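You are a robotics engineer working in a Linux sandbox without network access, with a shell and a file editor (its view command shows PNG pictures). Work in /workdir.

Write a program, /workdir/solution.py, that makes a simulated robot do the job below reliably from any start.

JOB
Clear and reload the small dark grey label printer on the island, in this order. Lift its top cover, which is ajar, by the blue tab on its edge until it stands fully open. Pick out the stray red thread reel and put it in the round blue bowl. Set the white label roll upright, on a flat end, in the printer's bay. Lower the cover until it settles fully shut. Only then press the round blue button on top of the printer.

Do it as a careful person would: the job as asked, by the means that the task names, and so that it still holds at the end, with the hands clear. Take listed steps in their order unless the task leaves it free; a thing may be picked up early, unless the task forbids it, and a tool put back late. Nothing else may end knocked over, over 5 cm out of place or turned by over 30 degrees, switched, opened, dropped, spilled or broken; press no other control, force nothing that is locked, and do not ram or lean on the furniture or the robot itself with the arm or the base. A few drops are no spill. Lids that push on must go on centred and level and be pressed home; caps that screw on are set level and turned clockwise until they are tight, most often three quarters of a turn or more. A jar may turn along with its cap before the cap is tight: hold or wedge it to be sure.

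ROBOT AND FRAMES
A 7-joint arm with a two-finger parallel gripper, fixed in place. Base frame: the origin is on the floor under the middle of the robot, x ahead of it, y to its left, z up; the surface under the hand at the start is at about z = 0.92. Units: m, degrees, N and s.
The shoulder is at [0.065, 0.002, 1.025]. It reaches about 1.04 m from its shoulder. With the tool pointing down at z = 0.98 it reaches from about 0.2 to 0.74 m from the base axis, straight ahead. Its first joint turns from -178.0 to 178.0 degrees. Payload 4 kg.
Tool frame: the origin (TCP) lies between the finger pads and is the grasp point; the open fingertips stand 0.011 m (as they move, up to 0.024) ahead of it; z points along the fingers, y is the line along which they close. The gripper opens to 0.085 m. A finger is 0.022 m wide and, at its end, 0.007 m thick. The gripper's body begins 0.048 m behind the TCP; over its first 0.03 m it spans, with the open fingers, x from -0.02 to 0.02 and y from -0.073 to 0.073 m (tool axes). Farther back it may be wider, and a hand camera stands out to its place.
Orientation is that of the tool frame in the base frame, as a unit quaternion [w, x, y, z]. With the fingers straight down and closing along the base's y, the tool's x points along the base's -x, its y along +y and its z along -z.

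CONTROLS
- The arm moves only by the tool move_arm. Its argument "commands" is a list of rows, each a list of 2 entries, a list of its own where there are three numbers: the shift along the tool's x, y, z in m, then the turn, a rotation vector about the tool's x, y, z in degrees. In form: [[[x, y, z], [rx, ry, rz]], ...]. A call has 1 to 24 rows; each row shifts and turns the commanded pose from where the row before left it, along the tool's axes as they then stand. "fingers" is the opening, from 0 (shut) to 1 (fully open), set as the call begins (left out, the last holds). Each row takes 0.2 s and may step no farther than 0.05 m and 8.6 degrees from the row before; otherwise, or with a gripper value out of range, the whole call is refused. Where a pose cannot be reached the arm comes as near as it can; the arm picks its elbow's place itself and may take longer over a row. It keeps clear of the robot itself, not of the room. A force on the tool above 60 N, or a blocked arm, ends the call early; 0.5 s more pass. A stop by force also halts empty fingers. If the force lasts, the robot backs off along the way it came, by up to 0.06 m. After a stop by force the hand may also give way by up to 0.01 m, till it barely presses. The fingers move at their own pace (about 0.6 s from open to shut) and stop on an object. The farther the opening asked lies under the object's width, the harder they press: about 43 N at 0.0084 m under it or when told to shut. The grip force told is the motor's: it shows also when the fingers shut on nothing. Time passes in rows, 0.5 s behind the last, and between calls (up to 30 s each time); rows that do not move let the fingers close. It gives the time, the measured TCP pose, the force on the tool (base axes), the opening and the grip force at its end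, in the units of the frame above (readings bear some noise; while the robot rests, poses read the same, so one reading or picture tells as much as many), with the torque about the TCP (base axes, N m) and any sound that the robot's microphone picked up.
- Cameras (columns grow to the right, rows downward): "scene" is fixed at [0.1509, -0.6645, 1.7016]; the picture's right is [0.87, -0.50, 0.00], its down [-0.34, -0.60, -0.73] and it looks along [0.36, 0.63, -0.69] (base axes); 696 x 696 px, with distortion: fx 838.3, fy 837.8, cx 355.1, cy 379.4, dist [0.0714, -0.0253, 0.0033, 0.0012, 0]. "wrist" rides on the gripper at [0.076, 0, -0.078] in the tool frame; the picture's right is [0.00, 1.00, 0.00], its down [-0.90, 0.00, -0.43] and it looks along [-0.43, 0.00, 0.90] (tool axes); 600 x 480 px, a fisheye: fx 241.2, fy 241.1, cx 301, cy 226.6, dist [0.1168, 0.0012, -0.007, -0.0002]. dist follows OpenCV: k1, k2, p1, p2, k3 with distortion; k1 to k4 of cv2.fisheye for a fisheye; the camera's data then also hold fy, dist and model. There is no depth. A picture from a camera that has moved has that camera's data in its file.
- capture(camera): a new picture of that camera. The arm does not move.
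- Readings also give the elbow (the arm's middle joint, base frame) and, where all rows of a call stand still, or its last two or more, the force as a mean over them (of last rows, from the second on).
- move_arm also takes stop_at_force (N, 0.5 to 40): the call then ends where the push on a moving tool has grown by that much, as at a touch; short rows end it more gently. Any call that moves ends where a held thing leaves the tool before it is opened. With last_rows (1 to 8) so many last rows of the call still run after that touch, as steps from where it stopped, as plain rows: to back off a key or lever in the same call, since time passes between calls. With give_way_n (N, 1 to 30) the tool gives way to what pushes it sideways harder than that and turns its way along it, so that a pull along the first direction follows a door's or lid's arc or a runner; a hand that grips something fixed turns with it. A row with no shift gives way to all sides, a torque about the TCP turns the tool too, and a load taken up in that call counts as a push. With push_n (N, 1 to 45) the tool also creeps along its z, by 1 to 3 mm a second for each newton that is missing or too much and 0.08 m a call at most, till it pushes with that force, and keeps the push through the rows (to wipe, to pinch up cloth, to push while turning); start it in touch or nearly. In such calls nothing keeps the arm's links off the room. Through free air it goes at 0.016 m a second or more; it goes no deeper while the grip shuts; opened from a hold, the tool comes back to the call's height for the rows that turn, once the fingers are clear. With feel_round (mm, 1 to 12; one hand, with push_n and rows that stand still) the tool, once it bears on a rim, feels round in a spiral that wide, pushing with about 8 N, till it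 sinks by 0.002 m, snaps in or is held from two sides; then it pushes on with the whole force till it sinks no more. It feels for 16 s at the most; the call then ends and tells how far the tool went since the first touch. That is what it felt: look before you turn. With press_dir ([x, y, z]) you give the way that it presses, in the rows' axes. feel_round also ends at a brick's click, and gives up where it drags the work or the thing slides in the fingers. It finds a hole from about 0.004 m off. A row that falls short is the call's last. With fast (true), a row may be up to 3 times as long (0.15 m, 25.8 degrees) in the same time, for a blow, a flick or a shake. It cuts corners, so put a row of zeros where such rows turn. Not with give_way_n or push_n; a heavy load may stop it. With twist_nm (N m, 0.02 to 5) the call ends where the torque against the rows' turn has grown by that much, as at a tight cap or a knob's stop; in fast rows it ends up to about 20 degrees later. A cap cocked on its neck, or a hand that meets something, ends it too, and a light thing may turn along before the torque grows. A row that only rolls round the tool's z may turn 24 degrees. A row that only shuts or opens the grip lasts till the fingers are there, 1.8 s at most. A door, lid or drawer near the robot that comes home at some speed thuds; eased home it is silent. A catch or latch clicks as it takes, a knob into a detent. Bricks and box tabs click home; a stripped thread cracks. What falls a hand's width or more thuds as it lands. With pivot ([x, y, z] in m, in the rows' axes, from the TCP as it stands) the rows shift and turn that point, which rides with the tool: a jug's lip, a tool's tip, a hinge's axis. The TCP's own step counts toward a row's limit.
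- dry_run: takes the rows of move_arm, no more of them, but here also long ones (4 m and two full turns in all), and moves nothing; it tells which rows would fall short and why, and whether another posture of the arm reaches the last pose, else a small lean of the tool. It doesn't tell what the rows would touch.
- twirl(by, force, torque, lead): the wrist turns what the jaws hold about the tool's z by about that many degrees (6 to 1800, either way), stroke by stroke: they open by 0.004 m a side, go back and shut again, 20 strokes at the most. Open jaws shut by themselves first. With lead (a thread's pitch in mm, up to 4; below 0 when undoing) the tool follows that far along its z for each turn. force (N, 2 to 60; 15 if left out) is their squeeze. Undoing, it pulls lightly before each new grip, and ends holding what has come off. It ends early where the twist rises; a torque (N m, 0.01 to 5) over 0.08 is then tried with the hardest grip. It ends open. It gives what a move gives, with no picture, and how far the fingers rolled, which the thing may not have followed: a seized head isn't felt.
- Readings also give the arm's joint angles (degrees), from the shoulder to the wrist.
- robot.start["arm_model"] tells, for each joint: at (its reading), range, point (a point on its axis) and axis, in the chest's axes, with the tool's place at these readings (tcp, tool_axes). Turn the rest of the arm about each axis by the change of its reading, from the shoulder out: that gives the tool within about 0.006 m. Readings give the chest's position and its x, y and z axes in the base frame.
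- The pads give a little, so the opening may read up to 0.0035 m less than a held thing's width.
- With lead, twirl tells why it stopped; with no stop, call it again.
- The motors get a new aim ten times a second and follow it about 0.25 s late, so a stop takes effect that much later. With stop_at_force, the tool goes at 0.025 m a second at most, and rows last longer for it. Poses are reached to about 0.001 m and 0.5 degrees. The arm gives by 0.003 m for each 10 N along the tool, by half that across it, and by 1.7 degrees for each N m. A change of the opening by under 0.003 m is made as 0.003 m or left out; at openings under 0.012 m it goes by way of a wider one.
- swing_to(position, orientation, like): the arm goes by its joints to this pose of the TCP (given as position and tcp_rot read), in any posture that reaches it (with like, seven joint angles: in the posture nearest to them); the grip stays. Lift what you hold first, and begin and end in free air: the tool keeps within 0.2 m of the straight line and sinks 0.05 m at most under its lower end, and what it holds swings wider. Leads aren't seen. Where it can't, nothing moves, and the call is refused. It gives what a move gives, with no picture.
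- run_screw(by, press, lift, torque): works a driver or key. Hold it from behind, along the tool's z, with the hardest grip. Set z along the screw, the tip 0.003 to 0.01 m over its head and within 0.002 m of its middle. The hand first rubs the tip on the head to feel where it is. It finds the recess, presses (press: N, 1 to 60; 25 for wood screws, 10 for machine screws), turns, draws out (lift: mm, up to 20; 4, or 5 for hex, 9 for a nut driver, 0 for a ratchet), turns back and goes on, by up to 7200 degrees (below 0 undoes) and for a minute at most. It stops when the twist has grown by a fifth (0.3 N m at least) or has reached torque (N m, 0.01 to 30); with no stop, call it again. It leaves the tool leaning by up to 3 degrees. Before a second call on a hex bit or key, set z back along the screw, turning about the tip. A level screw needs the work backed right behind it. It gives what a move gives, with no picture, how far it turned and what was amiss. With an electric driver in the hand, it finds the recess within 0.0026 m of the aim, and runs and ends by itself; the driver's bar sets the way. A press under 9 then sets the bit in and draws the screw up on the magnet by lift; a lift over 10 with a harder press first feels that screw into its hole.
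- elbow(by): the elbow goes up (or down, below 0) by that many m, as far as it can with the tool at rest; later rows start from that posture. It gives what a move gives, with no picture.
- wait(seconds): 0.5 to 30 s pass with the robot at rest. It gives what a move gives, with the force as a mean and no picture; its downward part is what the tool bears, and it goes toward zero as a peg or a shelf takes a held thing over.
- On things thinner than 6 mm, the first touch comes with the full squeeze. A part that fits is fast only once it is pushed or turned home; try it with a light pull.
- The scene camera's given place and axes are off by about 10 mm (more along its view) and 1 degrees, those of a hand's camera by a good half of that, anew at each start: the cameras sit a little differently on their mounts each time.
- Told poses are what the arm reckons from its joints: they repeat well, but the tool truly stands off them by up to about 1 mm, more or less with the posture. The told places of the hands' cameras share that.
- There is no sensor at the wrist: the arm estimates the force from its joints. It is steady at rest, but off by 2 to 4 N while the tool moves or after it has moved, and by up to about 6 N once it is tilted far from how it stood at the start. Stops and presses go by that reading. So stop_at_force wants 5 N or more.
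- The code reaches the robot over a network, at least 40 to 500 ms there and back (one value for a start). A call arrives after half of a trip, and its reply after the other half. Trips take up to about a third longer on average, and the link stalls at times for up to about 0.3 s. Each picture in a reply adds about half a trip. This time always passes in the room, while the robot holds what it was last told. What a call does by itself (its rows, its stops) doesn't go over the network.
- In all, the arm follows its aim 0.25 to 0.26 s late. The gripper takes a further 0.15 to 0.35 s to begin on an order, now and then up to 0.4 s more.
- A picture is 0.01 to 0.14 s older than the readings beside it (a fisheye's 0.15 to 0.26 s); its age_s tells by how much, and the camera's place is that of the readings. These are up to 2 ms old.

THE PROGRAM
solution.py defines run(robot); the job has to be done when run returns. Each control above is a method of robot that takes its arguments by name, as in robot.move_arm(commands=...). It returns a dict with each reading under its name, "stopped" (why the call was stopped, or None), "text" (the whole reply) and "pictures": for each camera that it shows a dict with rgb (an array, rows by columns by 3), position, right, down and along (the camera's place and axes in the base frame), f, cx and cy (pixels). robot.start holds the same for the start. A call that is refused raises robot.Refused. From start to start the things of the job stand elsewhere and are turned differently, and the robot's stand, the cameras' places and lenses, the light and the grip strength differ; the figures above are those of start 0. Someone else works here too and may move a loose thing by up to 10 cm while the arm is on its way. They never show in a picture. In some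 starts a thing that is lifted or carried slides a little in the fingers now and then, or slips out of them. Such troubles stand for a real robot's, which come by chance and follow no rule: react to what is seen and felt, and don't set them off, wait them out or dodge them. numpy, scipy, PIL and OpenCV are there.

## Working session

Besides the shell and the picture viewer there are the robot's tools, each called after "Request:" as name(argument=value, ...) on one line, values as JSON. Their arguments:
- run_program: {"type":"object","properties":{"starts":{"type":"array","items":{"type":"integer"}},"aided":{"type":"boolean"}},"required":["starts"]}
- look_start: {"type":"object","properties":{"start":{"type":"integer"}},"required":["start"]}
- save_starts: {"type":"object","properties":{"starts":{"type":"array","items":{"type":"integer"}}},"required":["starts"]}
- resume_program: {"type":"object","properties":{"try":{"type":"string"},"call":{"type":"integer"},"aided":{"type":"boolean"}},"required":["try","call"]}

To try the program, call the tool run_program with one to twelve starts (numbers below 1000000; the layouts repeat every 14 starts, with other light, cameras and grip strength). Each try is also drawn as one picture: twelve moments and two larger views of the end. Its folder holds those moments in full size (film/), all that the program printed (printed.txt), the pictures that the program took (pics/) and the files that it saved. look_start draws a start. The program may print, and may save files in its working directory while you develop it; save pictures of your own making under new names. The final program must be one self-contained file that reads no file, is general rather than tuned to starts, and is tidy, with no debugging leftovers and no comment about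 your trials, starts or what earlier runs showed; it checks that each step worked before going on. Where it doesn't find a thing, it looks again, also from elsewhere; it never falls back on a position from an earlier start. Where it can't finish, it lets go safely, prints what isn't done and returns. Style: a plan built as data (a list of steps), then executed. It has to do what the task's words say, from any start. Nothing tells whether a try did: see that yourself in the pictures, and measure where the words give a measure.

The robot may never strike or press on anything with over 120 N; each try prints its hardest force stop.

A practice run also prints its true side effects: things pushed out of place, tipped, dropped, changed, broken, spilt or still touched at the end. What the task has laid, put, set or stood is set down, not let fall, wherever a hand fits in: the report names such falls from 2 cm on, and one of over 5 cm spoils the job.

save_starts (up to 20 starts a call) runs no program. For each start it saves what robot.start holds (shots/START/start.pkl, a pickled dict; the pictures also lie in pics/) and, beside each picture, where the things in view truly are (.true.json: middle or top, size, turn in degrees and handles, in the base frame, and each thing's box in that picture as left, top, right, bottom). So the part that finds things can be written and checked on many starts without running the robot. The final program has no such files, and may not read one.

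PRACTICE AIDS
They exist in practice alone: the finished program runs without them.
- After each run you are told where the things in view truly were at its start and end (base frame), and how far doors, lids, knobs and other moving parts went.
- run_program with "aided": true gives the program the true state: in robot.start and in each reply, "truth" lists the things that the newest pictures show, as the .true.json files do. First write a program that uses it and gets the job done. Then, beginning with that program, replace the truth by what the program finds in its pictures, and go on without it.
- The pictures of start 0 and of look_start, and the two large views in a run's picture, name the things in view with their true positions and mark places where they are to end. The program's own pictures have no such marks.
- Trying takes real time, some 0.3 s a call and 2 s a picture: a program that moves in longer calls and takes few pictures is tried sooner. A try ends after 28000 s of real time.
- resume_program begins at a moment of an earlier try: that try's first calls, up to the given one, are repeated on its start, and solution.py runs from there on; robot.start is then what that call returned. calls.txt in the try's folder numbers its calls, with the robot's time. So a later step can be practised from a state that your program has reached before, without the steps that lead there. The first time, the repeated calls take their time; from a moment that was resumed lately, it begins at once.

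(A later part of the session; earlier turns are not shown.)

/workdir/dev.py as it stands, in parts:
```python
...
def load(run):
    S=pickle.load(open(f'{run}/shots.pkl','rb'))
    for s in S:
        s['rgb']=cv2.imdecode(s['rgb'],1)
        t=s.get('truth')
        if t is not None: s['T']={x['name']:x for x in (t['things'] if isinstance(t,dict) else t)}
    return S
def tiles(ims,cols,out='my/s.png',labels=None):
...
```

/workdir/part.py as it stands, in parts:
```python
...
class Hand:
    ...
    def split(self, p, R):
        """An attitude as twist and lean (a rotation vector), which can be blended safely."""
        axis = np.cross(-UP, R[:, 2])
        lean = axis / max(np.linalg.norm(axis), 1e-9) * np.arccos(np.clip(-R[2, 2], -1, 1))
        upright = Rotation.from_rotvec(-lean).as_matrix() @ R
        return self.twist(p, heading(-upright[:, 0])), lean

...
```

```bash
cd /workdir; cat src/head.py src/hand.py
```

```text
import cv2
import numpy as np
from scipy.optimize import least_squares
from scipy.spatial.transform import Rotation


# ---------------------------------------------------------------- the arm

DOWN = np.diag([-1.0, 1.0, -1.0])    # fingers down, hand camera on the robot's side
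UP = np.array([0.0, 0.0, 1.0])
FULL_GAP = 0.085
WRIST_BEHIND_TCP = 0.31
WRIST_REACH = 0.715                  # from the shoulder, with the elbow still a little bent
MOST_TWIST = 172.0                   # the last joint cannot pass through 180 degrees


class Trouble(Exception):
    """A step did not go as planned; it may be tried again."""


def turn(axis, degrees):
    return Rotation.from_rotvec(np.radians(degrees) * np.asarray(axis, float)).as_matrix()


def wrap(degrees):
    return (degrees + 180.0) % 360.0 - 180.0


def heading(vector):
    return np.degrees(np.arctan2(vector[1], vector[0]))


def level(degrees):
    """The level unit vector with this heading."""
    return turn(UP, degrees)[:, 0]


def at_height(point, z):
    return np.array([point[0], point[1], z])


def apart(a, b):
    """The distance between two points as seen from above."""
    return float(np.hypot(a[0] - b[0], a[1] - b[1]))


def tip_length(gap):
    """How far the fingertips stand ahead of the TCP: they swing forward as they close."""
    return np.sqrt(0.0575 ** 2 - (gap / 2 - 0.0057) ** 2) - 0.033


class Hand:
    """Turns poses in the base frame into the relative rows that the arm takes."""

    def __init__(self, robot):
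        self.robot = robot
        self.reply = robot.start
        self.shoulder = np.array(self.reply["chest position"]) + self.reply["arm_model"]["point"][1]
        self.sounds = []
        self.p, self.R = self.measured()

    def measured(self):
        return (np.array(self.reply["position"], float),
                Rotation.from_quat(np.roll(self.reply["tcp_rot"], -1)).as_matrix())

    @property
    def gap(self):
        return self.reply["finger_gap"]

    def bearing(self, p):
        return heading(p - self.shoulder)

    def twist(self, p, yaw):
        """About where the last joint stands when the tool at p has this yaw."""
        return wrap(yaw - self.bearing(p) + 180.0)

    def facing(self, p, yaw=None):
        """Fingers down at p, as near to this yaw as the wrist allows (else camera inward)."""
        twist = MOST_TWIST - 7 if yaw is None else self.twist(p, yaw)
        return turn(UP, np.clip(twist, -MOST_TWIST, MOST_TWIST) + self.bearing(p) - 180.0) @ DOWN

    def within_reach(self, p, R):
        """R, with the fingers leaning outward as far as it takes to reach p."""
        axis = np.cross(level(self.bearing(p)), UP)
        for lean in range(0, 50):
            leaning = turn(axis, lean) @ R
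            if np.linalg.norm(p - WRIST_BEHIND_TCP * leaning[:, 2] - self.shoulder) < WRIST_REACH:
                break
        return leaning

    def split(self, p, R):
        """An attitude as twist and lean (a rotation vector), which can be blended safely."""
        axis = np.cross(-UP, R[:, 2])
        lean = axis / max(np.linalg.norm(axis), 1e-9) * np.arccos(np.clip(-R[2, 2], -1, 1))
        upright = Rotation.from_rotvec(-lean).as_matrix() @ R
        return self.twist(p, heading(-upright[:, 0])), lean

    def follow(self, poses, step=0.04, **options):
        """Goes through the poses on straight lines. Returns why it stopped early, or None."""
        rows, p, R = [], self.p, self.R
        for goal, attitude in poses:
            spin = Rotation.from_matrix(R.T @ attitude).as_rotvec()
            n = int(max(np.linalg.norm(goal - p) / step, np.degrees(np.linalg.norm(spin)) / 8.0)) + 1
            shift = (goal - p) / n
            for _ in range(n):
                row = [(R.T @ shift).tolist(), np.degrees(spin / n).tolist()]
                p, R = p + shift, R @ Rotation.from_rotvec(spin / n).as_matrix()
                rows.append((row, p, R))
        for first in range(0, len(rows), 24):
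            batch = rows[first:first + 24]
            self.take(self.robot.move_arm(commands=[row for row, _, _ in batch], **options))
            _, self.p, self.R = batch[-1]
            p, R = self.measured()
            off = np.linalg.norm(p - self.p)
            skew = np.degrees(Rotation.from_matrix(R.T @ self.R).magnitude())
            pressing = np.linalg.norm(self.reply["force"]) > 4.0
            short = not pressing and (off > 0.006 or skew > 2.0)
            if self.reply["stopped"] or short:
                self.p, self.R = p, R
                return self.reply["stopped"] or "the arm fell short"
        return None

    def take(self, reply):
        self.reply = reply
        self.sounds += [line for line in reply["text"].splitlines() if line.startswith("heard")]

    def move(self, p, R=None, **options):
        return self.follow([(np.asarray(p, float), self.R if R is None else R)], **options)

    def fly(self, p, R, **options):
        """Crosses free air to p without winding the wrist past its limit or overstretching."""
        (twist0, lean0), (twist1, lean1) = self.split(self.p, self.R), self.split(p, R)
        n = int(max(np.linalg.norm(p - self.p) / 0.035, abs(twist1 - twist0) / 7.0,
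                    np.degrees(np.linalg.norm(lean1 - lean0)) / 6.0)) + 1
        poses = []
        for share in np.linspace(0, 1, n + 1)[1:]:
            q = self.p + share * (p - self.p)
            room = min(0.25, apart(p, self.shoulder) + 1 - share, apart(self.p, self.shoulder) + share)
            q = q + level(self.bearing(q)) * max(0.0, room - apart(q, self.shoulder))
            yaw = twist0 + share * (twist1 - twist0) + self.bearing(q) - 180.0
            lean = Rotation.from_rotvec(lean0 + share * (lean1 - lean0)).as_matrix()
            poses.append((q, self.within_reach(q, lean @ turn(UP, yaw) @ DOWN)))
        return self.follow(poses, step=0.049, **options)

    def set_gap(self, gap):
        still = [[[0.0, 0.0, 0.0], [0.0, 0.0, 0.0]]]
        self.take(self.robot.move_arm(commands=still * 3, fingers=min(1.0, gap / FULL_GAP)))

    def swing(self, p):
        """Takes up a plain elbow-up posture at p, whatever the posture before."""
        R, bearing = self.facing(p), self.bearing(p)
        quaternion = np.roll(Rotation.from_matrix(R).as_quat(), 1)
        self.take(self.robot.swing_to(position=p.tolist(), orientation=quaternion.tolist(),
                                      like=[bearing - 15, 8, -20, 72, 3, 100, MOST_TWIST - 7]))
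        self.p, self.R = p, R
```

```bash
cd /workdir; cat src/eyes.py
```

```text
# ---------------------------------------------------------------- seeing

COUNTER = 0.92
SIDES = np.array([level(angle)[:2] for angle in range(0, 360, 15)]).T


def circle(centre, axis, radius, n=32):
    axis = axis / np.linalg.norm(axis)
    u = np.cross(axis, np.eye(3)[np.argmin(np.abs(axis))])
    u /= np.linalg.norm(u)
    angles = np.linspace(0, 2 * np.pi, n, endpoint=False)[:, None]
    return centre + radius * (np.cos(angles) * u + np.sin(angles) * np.cross(axis, u))


def cylinder(centre, axis, radius, length):
    return np.vstack([circle(centre + end * length / 2 * axis, axis, radius) for end in (-1, 1)])


def extent(pixels):
    """How far an outline reaches in each of 24 directions; convex shapes are compared by this."""
    return (pixels @ SIDES).max(axis=0)


def rms(values):
    return float(np.sqrt(np.mean(np.square(values))))


class Blob:
    """A patch of one colour in a picture."""

    def __init__(self, outline):
        self.outline = outline
        self.extent = extent(outline)
        self.middle = 2 * SIDES @ self.extent / SIDES.shape[1]
        widths = self.extent + np.roll(self.extent, SIDES.shape[1] // 2)
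        self.length, self.width = widths.max(), widths.min()


class View:
    """A picture of the fisheye hand camera. mount corrects the camera's told place and axes."""

    def __init__(self, picture, mount):
        self.picture, self.mount = picture, mount
        self.rgb = np.ascontiguousarray(picture["rgb"], np.uint8)
        self.hsv = cv2.cvtColor(cv2.GaussianBlur(self.rgb, (0, 0), 0.7), cv2.COLOR_RGB2HSV)
        self.focal = np.array([picture["f"], picture["fy"]])
        self.middle = np.array([picture["cx"], picture["cy"]])

    def pose(self):
        axes = np.array([self.picture[name] for name in ("right", "down", "along")]).T
        return (self.picture["position"] + axes @ self.mount[:3],
                axes @ Rotation.from_rotvec(self.mount[3:]).as_matrix())

    def bend(self, angle):
        return angle * np.polyval([*self.picture["dist"][::-1], 1.0], angle ** 2)

    def project(self, points):
        eye, axes = self.pose()
        q = (points - eye) @ axes
        aside = np.maximum(np.hypot(q[..., 0], q[..., 1]), 1e-9)
        scale = self.bend(np.minimum(np.arctan2(aside, q[..., 2]), 1.5)) / aside
        return q[..., :2] * scale[..., None] * self.focal + self.middle

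    def on_level(self, pixel, z):
        """The point at height z that this pixel shows."""
        eye, axes = self.pose()
        flat = (pixel - self.middle) / self.focal
        bent, angles = max(np.linalg.norm(flat), 1e-9), np.linspace(0, 1.5, 300)
        angle = np.interp(bent, self.bend(angles), angles)
        ray = axes @ np.append(flat / bent * np.sin(angle), np.cos(angle))
        return eye + ray * (z - eye[2]) / min(ray[2], -1e-3)

    def pixel_size(self, point):
        return np.linalg.norm(point - self.pose()[0]) / self.focal[0]

    def sample(self, image, points):
        """The image's values where a 2-D grid of points shows."""
        return self.pick(image.astype(np.float32), self.project(points))

    @staticmethod
    def pick(image, pixels):
        return cv2.remap(image, pixels.astype(np.float32), None, cv2.INTER_LINEAR)

    def misfit(self, points, blob):
        return extent(self.project(points)) - blob.extent

    def blobs(self, strength):
        """The patches where strength is above zero, outlined to a third of a pixel."""
        fine = cv2.resize(strength.astype(np.float32), None, fx=3, fy=3, interpolation=cv2.INTER_LINEAR)
        outlines, nesting = cv2.findContours((fine > 0).astype(np.uint8), cv2.RETR_CCOMP, cv2.CHAIN_APPROX_SIMPLE)
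        return [Blob((cv2.convexHull(outline)[:, 0] - 1) / 3.0) for i, outline in enumerate(outlines)
                if nesting[0, i, 3] < 0 and cv2.contourArea(outline) > 9 * 12]

    def channels(self):
        return np.moveaxis(self.rgb.astype(np.float32), -1, 0)

    def cyan_blobs(self):
        red, green, blue = self.channels()
        strength = np.minimum(blue - 1.35 * red - 22, green - 0.5 * (red + blue) + 4)
        over_lettering = cv2.getStructuringElement(cv2.MORPH_ELLIPSE, (5, 5))
        return self.blobs(cv2.morphologyEx(strength, cv2.MORPH_CLOSE, over_lettering))

    def red_blobs(self):
        red, green, blue = self.channels()
        return self.blobs(np.minimum(red - 1.5 * green - 6, 0.13 * red + 4 - np.abs(green - blue)))

    def core_blobs(self):
        """Tan patches with white all round them: the card core in the end of the roll."""
        red, _, blue = self.channels()
        hsv, cores = self.hsv.astype(np.float32), []
        for blob in self.blobs(0.8 * red - blue):
            if blob.length > 80:
                continue
            spokes = blob.outline[np.argmax(blob.outline @ SIDES, axis=0)] - blob.middle
            core, rim = (self.pick(hsv, blob.middle + share * spokes[None])[0] for share in (0.4, 1.85))
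            hue, colour, light = np.median(core, axis=0)
            if (8 < hue < 30 and 60 < colour < 170 and np.percentile(rim[:, 1], 90) < 0.55 * colour
                    and 0.5 < light / max(np.median(rim[:, 2]), 1.0) < 1.0
                    and np.percentile(rim[:, 2], 10) > 0.85 * light):
                cores.append(blob)
        return cores


# ---------------------------------------------------------------- the printer

ACROSS = np.array([0.0, 1.0, 0.0])
HINGE_HEIGHT = 0.063
BUTTON = np.array([-0.106, -0.030, 0.003])      # middle of its top, in the printer's frame
BAY = np.array([-0.043, 0.0, -0.051])           # middle of its floor
TAB_OUT, TAB_TOP, TAB_UNDER = 0.084, 0.0055, -0.001
BUTTON_SHAPE = cylinder(BUTTON - 0.002 * UP, UP, 0.0091, 0.004)
TAB_SHAPE = np.array([[-TAB_OUT, 0.0, 0.0022] + np.array([x, y, z]) * ([0.0024, 0.0188, 0.0017] + 0.0015 * face)
                      for x in (-1, 1) for y in (-1, 1) for z in (-1, 1) for face in np.eye(3)])


class Printer:
    """The printer's frame lies on the middle of the hinge: x to the back, y to the left, z up."""

    def __init__(self, hinge, yaw, cover):
        self.hinge, self.yaw, self.cover = np.array(hinge), yaw, cover
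        self.axes = turn(UP, yaw)

    def point(self, local):
        return self.hinge + np.asarray(local) @ self.axes.T

    def on_cover(self, local, angle):
        return self.point(np.asarray(local) @ turn(ACROSS, angle).T)

    def shapes(self):
        return self.point(BUTTON_SHAPE), self.on_cover(TAB_SHAPE, self.cover)

    def has_in_bay(self, point):
        x, y, z = (point - self.hinge) @ self.axes - BAY
        return abs(x) < 0.037 and abs(y) < 0.045 and z < 0.05

    def sightings(self, view, within):
        """(view, part, blob) for the button (part 0) and the tab (part 1) where they are expected."""
        blobs, found = view.cyan_blobs(), []
        for part, shape in enumerate(self.shapes()):
            errors = [rms(view.misfit(shape, blob)) * view.pixel_size(shape[0]) for blob in blobs]
            if blobs and min(errors) < within:
                found.append((view, part, blobs[int(np.argmin(errors))]))
        return found

    def cover_seen(self, view):
        """The cover's angle in this view, or None if the tab doesn't show."""
        angles = np.arange(-4.0, 116.0, 0.25)
        expected = np.array([extent(view.project(self.on_cover(TAB_SHAPE, angle))) for angle in angles])
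        error, angle = min(((rms(row - blob.extent), angle) for blob in view.cyan_blobs()
                            for row, angle in zip(expected, angles) if abs(row[0] - blob.extent[0]) < 8),
                           default=(np.inf, None))
        return angle if error < 2.0 else None

    def lamp_lit(self, view):
        deck = np.stack(np.meshgrid(np.arange(-0.125, -0.09, 0.001), np.arange(-0.015, 0.045, 0.001),
                                    [-0.003]), axis=-1)[:, :, 0]
        red, green, _ = np.moveaxis(view.sample(view.rgb, self.point(deck)), -1, 0)
        return np.count_nonzero((green > red + 10) & (green > np.median(green) + 60)) > 8


def fit_printer(guess, sightings, mount=None):
    """The printer that explains the sightings best, and the error left in pixels.

    With mount given, the camera's seat on the hand is fitted as well, in place."""
    def errors(x):
        printer = Printer(x[:3] / 1000, x[3], x[4])
        expected = [[(printer.hinge[2] - COUNTER - HINGE_HEIGHT) / 0.0015]]
        if mount is not None:
            mount[:] = x[5:] / 1000
            expected += [mount[:3] / 0.006, mount[3:] / 0.01]
        shapes = printer.shapes()
        return np.concatenate([0.5 * view.misfit(shapes[part], blob) for view, part, blob in sightings] + expected)

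    start = np.r_[guess.hinge * 1000, guess.yaw, guess.cover, [] if mount is None else mount * 1000]
    x = least_squares(errors, start, loss="soft_l1", f_scale=0.5, max_nfev=40).x
    return Printer(x[:3] / 1000, x[3], x[4]), 2 * rms(errors(x)[:SIDES.shape[1] * len(sightings)])


def spot_printer(view):
    """The printer, from a round and a bar-shaped blue patch that stand like its button and tab."""
    blobs, guesses = view.cyan_blobs(), []
    for button in blobs:
        place = view.on_level(button.middle, COUNTER + HINGE_HEIGHT + BUTTON[2])
        if not 0.013 < button.length * view.pixel_size(place) < 0.025 or button.width < 0.55 * button.length:
            continue
        for tab in (blob for blob in blobs if blob.length > 2.2 * blob.width):
            for angle in range(0, 111, 5):
                offset = turn(ACROSS, angle) @ [-TAB_OUT, 0.0, 0.0] - BUTTON
                seen = view.on_level(tab.middle, place[2] + offset[2]) - place
                if abs(np.linalg.norm(seen) - np.linalg.norm(offset)) < 0.012:
                    yaw = wrap(heading(seen) - heading(offset))
                    guess = Printer(place - turn(UP, yaw) @ BUTTON, yaw, angle)
                    guesses.append((rms(view.misfit(guess.shapes()[1], tab)), guess,
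                                    [(view, 0, button), (view, 1, tab)]))
    if not guesses:
        return None
    printer, error = fit_printer(*min(guesses, key=lambda guess: guess[0])[1:])
    return printer if error < 1.2 else None


# ---------------------------------------------------------------- the loose things

BOWL_RADIUS, BOWL_HEIGHT, BOWL_FLOOR = 0.054, 0.056, 0.006


def spot_bowl(view):
    """The middle of the pale blue bowl's rim, or None."""
    pale = cv2.inRange(view.hsv, (92, 32, 80), (112, 128, 255)) / 255.0
    rim, steps = COUNTER + BOWL_HEIGHT, np.arange(-0.4, 0.4, 0.004)
    ground = at_height(view.pose()[0], rim) + np.stack(np.meshgrid(steps, steps, [0.0]), axis=-1)[:, :, 0]
    radius = 0.004 * np.hypot(*np.mgrid[-17:18, -17:18])
    inside, outside = (radius > 0.03) & (radius < 0.05), (radius > 0.058) & (radius < 0.068)
    score = cv2.filter2D(view.sample(pale, ground), -1, inside / inside.sum() - outside / outside.sum())
    if score.max() < 0.4:
        return None
    centre = ground.reshape(-1, 3)[np.argmax(score)]
    spokes, radii = circle(np.zeros(3), UP, 1.0, 72), np.arange(0.03, 0.075, 0.0005)
    for _ in range(2):
        along = view.sample(pale, centre + spokes[:, None] * radii[:, None])
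        drop = cv2.filter2D(along, -1, np.r_[np.ones(8), -np.ones(8)][None] / 8)
        edge = (centre + spokes * radii[np.argmax(drop, axis=1), None])[drop.max(axis=1) > 0.6, :2]
        if len(edge) < 30:
            return None
        fit = least_squares(lambda c: np.linalg.norm(edge - c, axis=1) - BOWL_RADIUS, centre[:2],
                            loss="cauchy", f_scale=0.002)
        centre = at_height(fit.x, rim)
    return centre if np.count_nonzero(np.abs(fit.fun) < 0.005) >= 36 else None


class Thing:
    """A short cylinder, the reel or the roll, at a place and with its axis in some direction."""

    name = radius = None
    length = 0.04

    def __init__(self, centre, axis=UP):
        self.centre, self.axis = np.array(centre, float), axis / np.linalg.norm(axis)

    @property
    def upright(self):
        return abs(self.axis[2]) > 0.85

    @property
    def half_height(self):
        return self.length / 2 * abs(self.axis[2]) + self.radius * np.hypot(*self.axis[:2])

    def body(self, margin=0.0):
        return cylinder(self.centre, self.axis, self.radius + margin, self.length + 2 * margin)

    @classmethod
    def spot(cls, view, z, near=None):
        """(place, blob) for each patch that could be this thing with its middle at about height z."""
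        found = []
        for blob in cls.blobs(view):
            place = at_height(view.on_level(blob.middle, z + cls.seen_above), z)
            size = view.pixel_size(place + cls.seen_above * UP)
            if cls.could_be(blob.length * size, blob.width * size) and (near is None or apart(place, near) < 0.15):
                found.append((place, blob))
        return sorted(found, key=lambda item: -item[1].width if near is None else apart(item[0], near))

    @classmethod
    def fit(cls, near, sightings):
        """The pose that explains (view, blob) pairs best, and the error left in pixels."""
        def posed(x):
            return cls(x[:3] / 100, x[3:])

        def errors(x):
            thing = posed(x)
            return np.concatenate([view.misfit(thing.shape(view), blob) for view, blob in sightings]
                                  + [[10 * (np.linalg.norm(x[3:]) - 1)]])

        best = min((least_squares(errors, np.r_[near * 100, axis], loss="soft_l1", f_scale=0.7, max_nfev=30)
                    for axis in (UP, level(0), level(45), level(90), level(135))), key=lambda fit: fit.cost)
        return posed(best.x), rms(best.fun)

    def shifted_to(self, view):
        """This thing moved sideways to where the view shows it, or None if it doesn't show like that."""
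        for _, blob in self.spot(view, self.centre[2], self.centre)[:1]:
            def moved(x):
                return type(self)(at_height(x / 100, self.centre[2]), self.axis)

            fit = least_squares(lambda x: view.misfit(moved(x).shape(view), blob), self.centre[:2] * 100,
                                loss="soft_l1", f_scale=0.7)
            if rms(fit.fun) * view.pixel_size(moved(fit.x).centre) < self.tolerance:
                return moved(fit.x)
        return None


class Reel(Thing):
    name, radius, seen_above, tolerance = "reel", 0.014, 0.0, 0.003
    blobs = staticmethod(View.red_blobs)

    @staticmethod
    def could_be(length, width):
        return length < 0.065 and 0.02 < width < 0.045

    def shape(self, view):
        return self.body()


class Roll(Thing):
    name, radius, seen_above, tolerance = "roll", 0.022, 0.02, 0.0015
    blobs = staticmethod(View.core_blobs)

    @staticmethod
    def could_be(length, width):
        return 0.011 < length < 0.026 and width > 0.25 * length

    def shape(self, view):
        end = np.sign(self.axis @ (view.pose()[0] - self.centre)) * self.length / 2
        return circle(self.centre + end * self.axis, self.axis, 0.008)


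def clutter(views, points, ignore=None):
    """For each point of a 2-D grid, from 0 to 1: how sure the views are that it isn't bare counter."""
    scores = []
    for view in views:
        counter = cv2.inRange(view.hsv, (8, 18, 95), (35, 115, 255)) > 0
        white = cv2.inRange(view.hsv, (0, 0, 170), (180, 30, 255)) > 0
        edges = cv2.dilate(cv2.Canny(view.rgb, 90, 170), np.ones((5, 5), np.uint8)) > 0
        busy = np.where(edges | ~(counter | white), 1.0, np.where(counter, 0.0, 0.2)).astype(np.float32)
        if ignore is not None:
            cv2.fillConvexPoly(busy, cv2.convexHull(view.project(ignore).astype(np.int32)), 0.0)
        scores.append(1.0 - view.sample(1.0 - busy, points))
    return np.min(scores, axis=0)
```

```bash
cd /workdir; cat src/aided.py src/logger.py dev.py t_off.py; ls runs
```

```text
def run(robot):
    robot=Logged(robot)
    try: job(robot)
    finally: robot.save()

def job(robot):
    h=Hand(robot); T={}
    def note(r):
        t=r['truth']; t=t['things'] if isinstance(t,dict) else t
        for x in t: T[x['name']]=x
    def look(tag,cam='wrist'):
        robot.tag=tag; note(robot.capture(camera=cam))
        print('    ',{n[-5:]:(T[n].get('now') if 'lid' in n else (T[n]['centre'],T[n]['tilt'])) for n in ('printer lid','red thread reel','dessert coupe','label roll') if n in T})
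    note(robot.start)
    C=lambda n: np.array(T[n]['centre'])
    h.swing(np.array([0.42,0.07,1.2])); look('survey')
    piv=np.array(T['printer lid']['pivot'])
    def lid_pose(th,finger,rad,nor,gap=0.016):
        ph=np.interp(th,[25,110],[55,84]); R=turn([0,1,0],ph-90)@turn(UP,-90)@DOWN
        t,f=np.radians(th),np.radians(ph)
        c=piv+rad*np.array([-np.cos(t),0,np.sin(t)])+nor*np.array([np.sin(t),0,np.cos(t)])
        return c-finger*gap/2*np.array([np.sin(f),0,np.cos(f)])-R[:,2]*tip_length(gap),R
    p=piv+[-0.075,0,0.09]; h.fly(p,h.facing(p,0)); look('p1')
    p=piv+[-0.05,0.03,0.09]; h.fly(p,h.facing(p,-50)); look('p2')
    p=piv+[-0.085,-0.03,0.09]; h.fly(p,h.facing(p,-110)); look('p3')
    p,R=lid_pose(25,-1,0.0812,-0.008)
    h.fly(p-0.04*R[:,2],R,fingers=0.016/0.085); look('p4')
    h.move(p,R,step=0.005,stop_at_force=8); look('in')
    h.follow([lid_pose(t,-1,0.0815,-0.001) for t in np.linspace(25,112,22)],step=0.01,stop_at_force=25); look('opened')
    h.follow([lid_pose(110,-1,0.0815,-0.004),lid_pose(110,-1,0.11,-0.004)],step=0.01); look('open')
    # bowl
    p=np.array([0.42,-0.25,1.18]); h.fly(p,h.facing(p),fingers=1); look('survey2')
    p=at_height(C('dessert coupe'),1.10); h.fly(p,h.facing(p)); look('bowl')
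    p=at_height(piv+[-0.05,0,0],1.10); h.fly(p,h.facing(p,0),fingers=0.05/0.085); look('bay')
    R=turn([0,1,0],-12)@h.facing(p,0)
    g=C('red thread reel')-R[:,2]*tip_length(0.028)
    h.move(g+[0,0,0.04],R); look('reel')
    h.move(g,R,step=0.005,stop_at_force=8); look('reel_at')
    h.set_gap(0); look('reel_grip')
    if h.move(at_height(g,1.07),step=0.02): look('lost'); look('lost','scene'); return
    look('reel_up')
    b=C('dessert coupe'); p=at_height(b,1.06); R=h.facing(p); R=turn(R[:,1],-12)@R
    if h.fly(p,R): look('lost'); look('lost','scene'); return
    look('bowl_held')
    b=C('dessert coupe'); g=at_height(b,0.929+0.02)-R[:,2]*tip_length(0.028)
    h.fly(g+[0,0,0.05],R); look('bowl_low')
    h.move(g-[0,0,0.002],h.within_reach(g,R),step=0.005,stop_at_force=6); look('reel_down')
    h.set_gap(0.042); h.fly(at_height(g,1.07),R); h.set_gap(0.07); look('reel_done')
    p=at_height(C('label roll'),1.07); 
    R=h.facing(p,180) if C('label roll')[0]>0.45 else h.facing(p)
    h.fly(p,R); look('roll')
    g=C('label roll')+[0,0,tip_length(0.044)]
    h.move(g+[0,0,0.035],R); look('roll_low')
    g=C('label roll')+[0,0,tip_length(0.044)]
    h.move(g,R,step=0.005,stop_at_force=8); look('roll_at')
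    h.set_gap(0); look('roll_grip')
    if h.move(at_height(g,1.07),step=0.02): look('lost'); look('lost','scene'); return
    look('roll_up')
    p=at_height(piv+[-0.11,0,0],1.07)
    if h.fly(p,h.facing(p,0)): look('lost'); look('lost','scene'); return
    g=at_height(piv+[-0.043,0,0],0.952+tip_length(0.044))
    h.move(at_height(g,1.05),h.facing(g,0)); look('bay_held')
    h.move(g-[0,0,0.002],step=0.005,stop_at_force=6); look('roll_down')
    h.set_gap(0.053); h.move(at_height(g,1.02),step=0.01); h.move(at_height(g,1.10)); h.set_gap(0.085); look('roll_done')
    p,R=lid_pose(110,1,0.11,0.0085); h.fly(p,R,fingers=0.016/0.085); look('pre_shut')
    h.follow([lid_pose(110,1,0.0815,0.0085)],step=0.005,stop_at_force=8); look('in2')
    h.follow([lid_pose(t,1,0.0815,0.004) for t in np.linspace(110,14,22)],step=0.01,stop_at_force=25); look('lowered')
    h.move(h.p-0.04*h.R[:,2]+[0,0,0.003],step=0.01); look('ajar')
    p=piv+[-0.081,0,0.065]; h.fly(p,h.facing(p,0),fingers=0)
    h.move(piv+[-0.081,0,0.018],step=0.003,stop_at_force=10); h.move(p,step=0.02); look('shut')
    p=piv+[-0.106,-0.03,0.04]; h.move(p)
    h.move(piv+[-0.106,-0.03,0.010],step=0.002,stop_at_force=12)
    h.move(p+[0,0,0.08],fingers=1); look('end')


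import pickle
np.set_printoptions(precision=4, suppress=True, linewidth=200)
class Logged:
    def __init__(s, robot):
        s.robot=robot; s.start=robot.start; s.Refused=robot.Refused; s.shots=[]; s.last=robot.start; s.n=0; s.tag=''
    def __getattr__(s, name):
        f=getattr(s.robot,name)
        def call(**kw):
            import traceback
            who='>'.join(fr.name for fr in traceback.extract_stack()[:-1] if fr.filename==__file__ or 'solution' in fr.filename)[-70:]
            r=f(**kw); s.n+=1
            if name=='capture':
                pic=r['pictures'][kw['camera']]
                s.shots.append(dict(pic,rgb=cv2.imencode('.png',pic['rgb'])[1],cam=kw['camera'],tag=s.tag,who=who,n=s.n,truth=r.get('truth'),tcp=s.last['position'],quat=s.last['tcp_rot'],gap=s.last['finger_gap']))
                print(f'#{s.n} capture[{len(s.shots)-1}]',s.tag,who)
            elif 'position' in r:
                s.last=r
                extra=[l for l in r['text'].splitlines() if l.split(':')[0] not in ('clock','position','tcp_rot','force','moment','finger_gap','grip_force','joint angles','elbow',"joints allow a turn about the tool's z of",'chest position','chest axes')]
                print(f'#{s.n}',name[:5],len(kw.get('commands',[])),{k:(round(v,3) if isinstance(v,float) else v) for k,v in kw.items() if k in('fingers','stop_at_force')},'t',r['clock'],r['position'],'F',r['force'],'gap',r['finger_gap'],r['grip_force'],'q',[round(x) for x in r['joint angles']],' | '.join(extra))
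            else: print(f'#{s.n}',name,r['text'])
            return r
        return call
    def save(s): pickle.dump(s.shots,open('shots.pkl','wb'))
import pickle, cv2, numpy as np, glob
np.set_printoptions(precision=4, suppress=True, linewidth=200)
def load(run):
    S=pickle.load(open(f'{run}/shots.pkl','rb'))
    for s in S:
        s['rgb']=cv2.imdecode(s['rgb'],1)
        t=s.get('truth')
        if t is not None: s['T']={x['name']:x for x in (t['things'] if isinstance(t,dict) else t)}
    return S
def tiles(ims,cols,out='my/s.png',labels=None):
    ims=[np.ascontiguousarray(i if i.ndim==3 else np.dstack([i]*3)) for i in ims]
    h=max(i.shape[0] for i in ims); w=max(i.shape[1] for i in ims)
    W=np.zeros((h*((len(ims)+cols-1)//cols),w*cols,3),np.uint8)
    for k,i in enumerate(ims):
        if labels: i=i.copy(); cv2.putText(i,str(labels[k]),(3,14),0,0.45,(255,0,255),1,cv2.LINE_AA)
        W[k//cols*h:k//cols*h+i.shape[0],k%cols*w:k%cols*w+i.shape[1]]=i
    cv2.imwrite(out,W[...,::-1])
from dev import *
from part import *
import time
for run in sorted(glob.glob('runs/006_*')):
    S={s['tag']:s for s in load(run) if s['cam']=='wrist'}
    m=np.zeros(6); V={k:View(s,m) for k,s in S.items()}
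    piv=np.array(S['p1']['T']['printer lid']['pivot'])
    t=time.time(); p=spot_printer(V['survey']); print(run,'spot',(p.hinge-piv)*1000,round(p.yaw,1),round(p.cover,1),round(time.time()-t,2))
    si=[]
    for k in ('p1','p2','p3','p4'):
        si+=p.sightings(V[k],0.02); p,e=fit_printer(p,si,m); 
    print('  fit',len(si),(p.hinge-piv)*1000,round(p.yaw,2),round(p.cover,2),round(e,2),m*1000,round(time.time()-t,2))
    print('  cover',[(k,p.cover_seen(V[k]),S[k]['T']['printer lid']['now'],int(p.lamp_lit(V[k]))) for k in ('open','bay','roll_done','pre_shut','ajar','shut','end') if k in V])
    out=[]
    for k in ('survey','survey2','bowl','bowl_held','bowl_low','reel_done'):
        b=spot_bowl(V[k]); out.append((k,None if b is None else np.round((b-S['bowl']['T']['dessert coupe']['centre'])[:2]*1000,1).tolist()))
    print('  bowl',out)
    for cls,name,ks in [(Reel,'red thread reel',('open','bay','reel','reel_at','reel_done')),(Roll,'label roll',('survey','survey2','roll','roll_low','roll_at','roll_done','pre_shut'))]:
        out=[]
        for k in ks:
            if k not in V or name not in S[k]['T']: continue
            c=np.array(S[k]['T'][name]['centre']); f=cls.spot(V[k],c[2]); th=cls(c).shifted_to(V[k])
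            out.append((k,len(f),None if th is None else np.round((th.centre-c)[:2]*1000,1).tolist()))
        print('  ',cls.name,out)
    c=np.array(S['bay']['T']['red thread reel']['centre']); t=time.time()
    th,e=Reel.fit(c+0.005,[(V[k],Reel.spot(V[k],c[2],c)[0][1]) for k in('open','bay')]); print('   reel fit',(th.centre-c)*1000,th.axis,round(e,2),round(time.time()-t,2))
    if 'roll_done' in V:
        c=np.array(S['roll_done']['T']['label roll']['centre'])
        th,e=Roll.fit(c+0.005,[(V[k],Roll.spot(V[k],c[2],c)[0][1]) for k in('roll_done','pre_shut')]); print('   roll fit',(th.centre-c)*1000,th.axis,round(e,2))
002_start0
003_start2
006_start0
006_start18
006_start19
006_start8
```

```bash
cd /workdir; cat > t_view.py <<'E'
from dev import *
import sys
S={s['tag']:s for s in load(sys.argv[1]) if s['cam']=='wrist'}
ks=sys.argv[2].split(',')
tiles([S[k]['rgb'] for k in ks],3,labels=ks)
E
python t_view.py runs/006_start8 survey,p4,open,bay,roll_done,pre_shut
```

```text
(no output)
```

View /workdir/my/s.png

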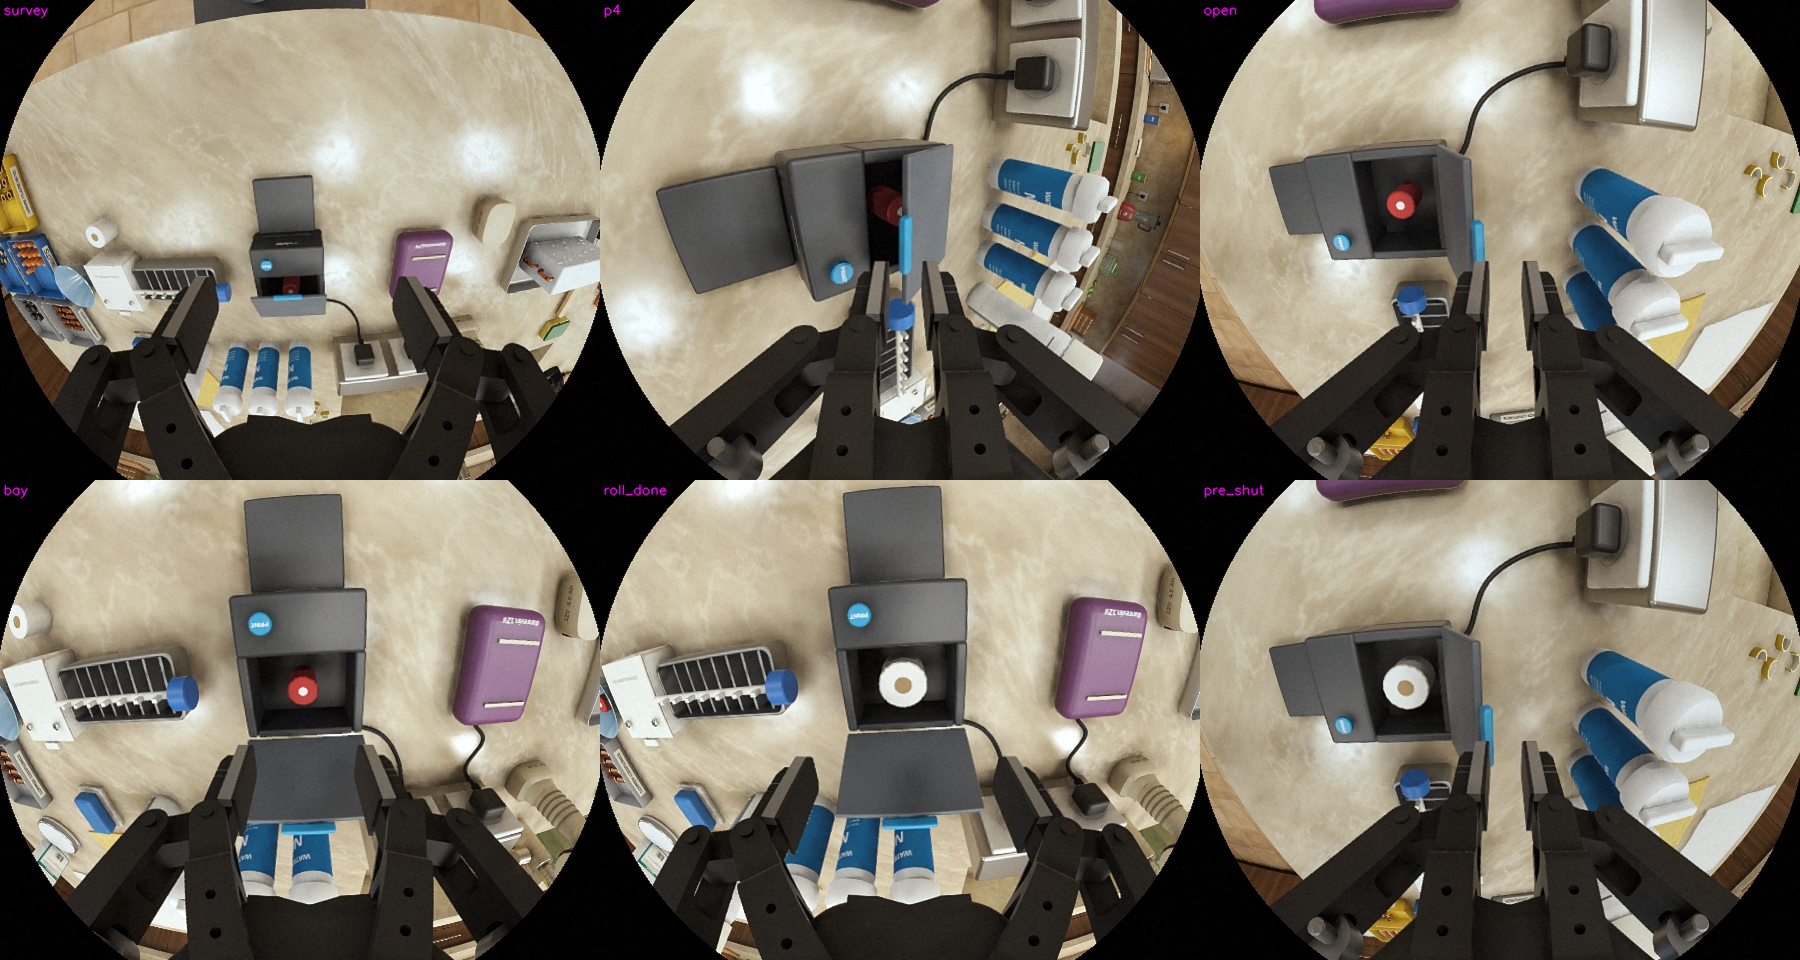

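View /workdir/start0/pics/000_scene.png

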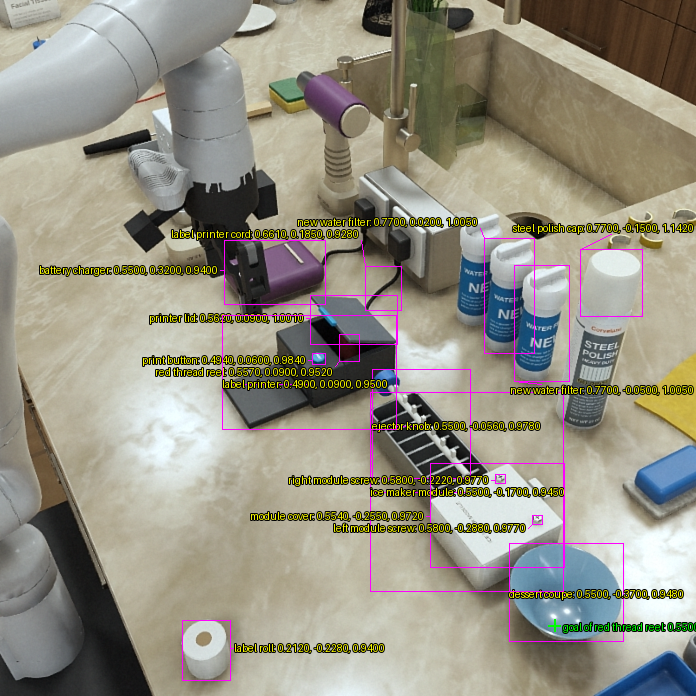

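```bash
cd /workdir; ls runs/006_start8 runs/006_start8/pics | head -30; head -12 runs/006_start8/calls.txt | cut -c1-260; grep -n "roll_grip" -A3 -B2 runs/006_start0/printed.txt | cut -c1-330; grep -n "heard" runs/006_start8/printed.txt | cut -c1-330
```

```text
runs/006_start8:
calls.txt
film
film.png
pics
printed.txt
shots.pkl
solution.py

runs/006_start8/pics:
000_scene.json
000_scene.png
000_wrist.json
000_wrist.png
003_wrist.json
003_wrist.png
005_wrist.json
005_wrist.png
007_wrist.json
007_wrist.png
010_wrist.json
010_wrist.png
012_wrist.json
012_wrist.png
014_wrist.json
014_wrist.png
017_wrist.json
017_wrist.png
019_wrist.json
019_wrist.png
1 15.6 s swing_to
2 15.7 s capture
3 17.7 s move_arm
4 17.9 s capture
5 20.3 s move_arm
6 20.4 s capture
7 22.8 s move_arm
8 23.0 s capture
9 25.0 s move_arm
10 25.1 s capture
11 27.5 s move_arm
12 27.7 s capture
68-     {'r lid': 109.8, ' reel': ([0.549, -0.37, 0.946], 0), 'coupe': ([0.55, -0.37, 0.948], 0), ' roll': ([0.212, -0.228, 0.94], 0)}
69-#47 move_ 3 {'fingers': 0.0} t 62.2 [0.2124, -0.2273, 0.9622] F [1.0, -1.6, 1.9] gap 0.0433 42.8 q [-47, 1, 10, 122, 0, 56, 164] mean force: [0.87, -1.51, 1.86]
70:#48 capture[22] roll_grip run>job>look
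71-     {'r lid': 109.8, ' reel': ([0.549, -0.37, 0.946], 0), 'coupe': ([0.55, -0.37, 0.948], 0), ' roll': ([0.212, -0.228, 0.94], 0)}
72-#49 move_ 6 {} t 63.8 [0.2126, -0.2275, 1.039] F [0.7, -2.5, -1.8] gap 0.0047 2.7 q [-46, -4, 10, 112, 1, 72, 163] stopped in row 5: the held thing left the tool; the commanded pose is now the measured one
73-#50 capture[23] lost run>job>look
102:#71 move_ 16 {'stop_at_force': 10} t 125.5 [0.5685, 0.0401, 1.0126] F [0.3, 0.8, -0.2] gap 0.0 30.9 q [-7, 30, -20, 74, 10, 77, 165] heard: click | stopped in row 16: the force on the tool changed by as much as was asked; the commanded pose now lies on the row's line, as far along as the tool got
107:#75 move_ 15 {'stop_at_force': 12} t 131.1 [0.545, 0.0106, 1.0082] F [0.1, 0.4, 2.3] gap 0.0 30.7 q [-12, 27, -20, 80, 9, 75, 168] heard: click | stopped in row 12: the force on the tool changed by as much as was asked; the commanded pose now lies on the row's line, as far along as the tool got
```

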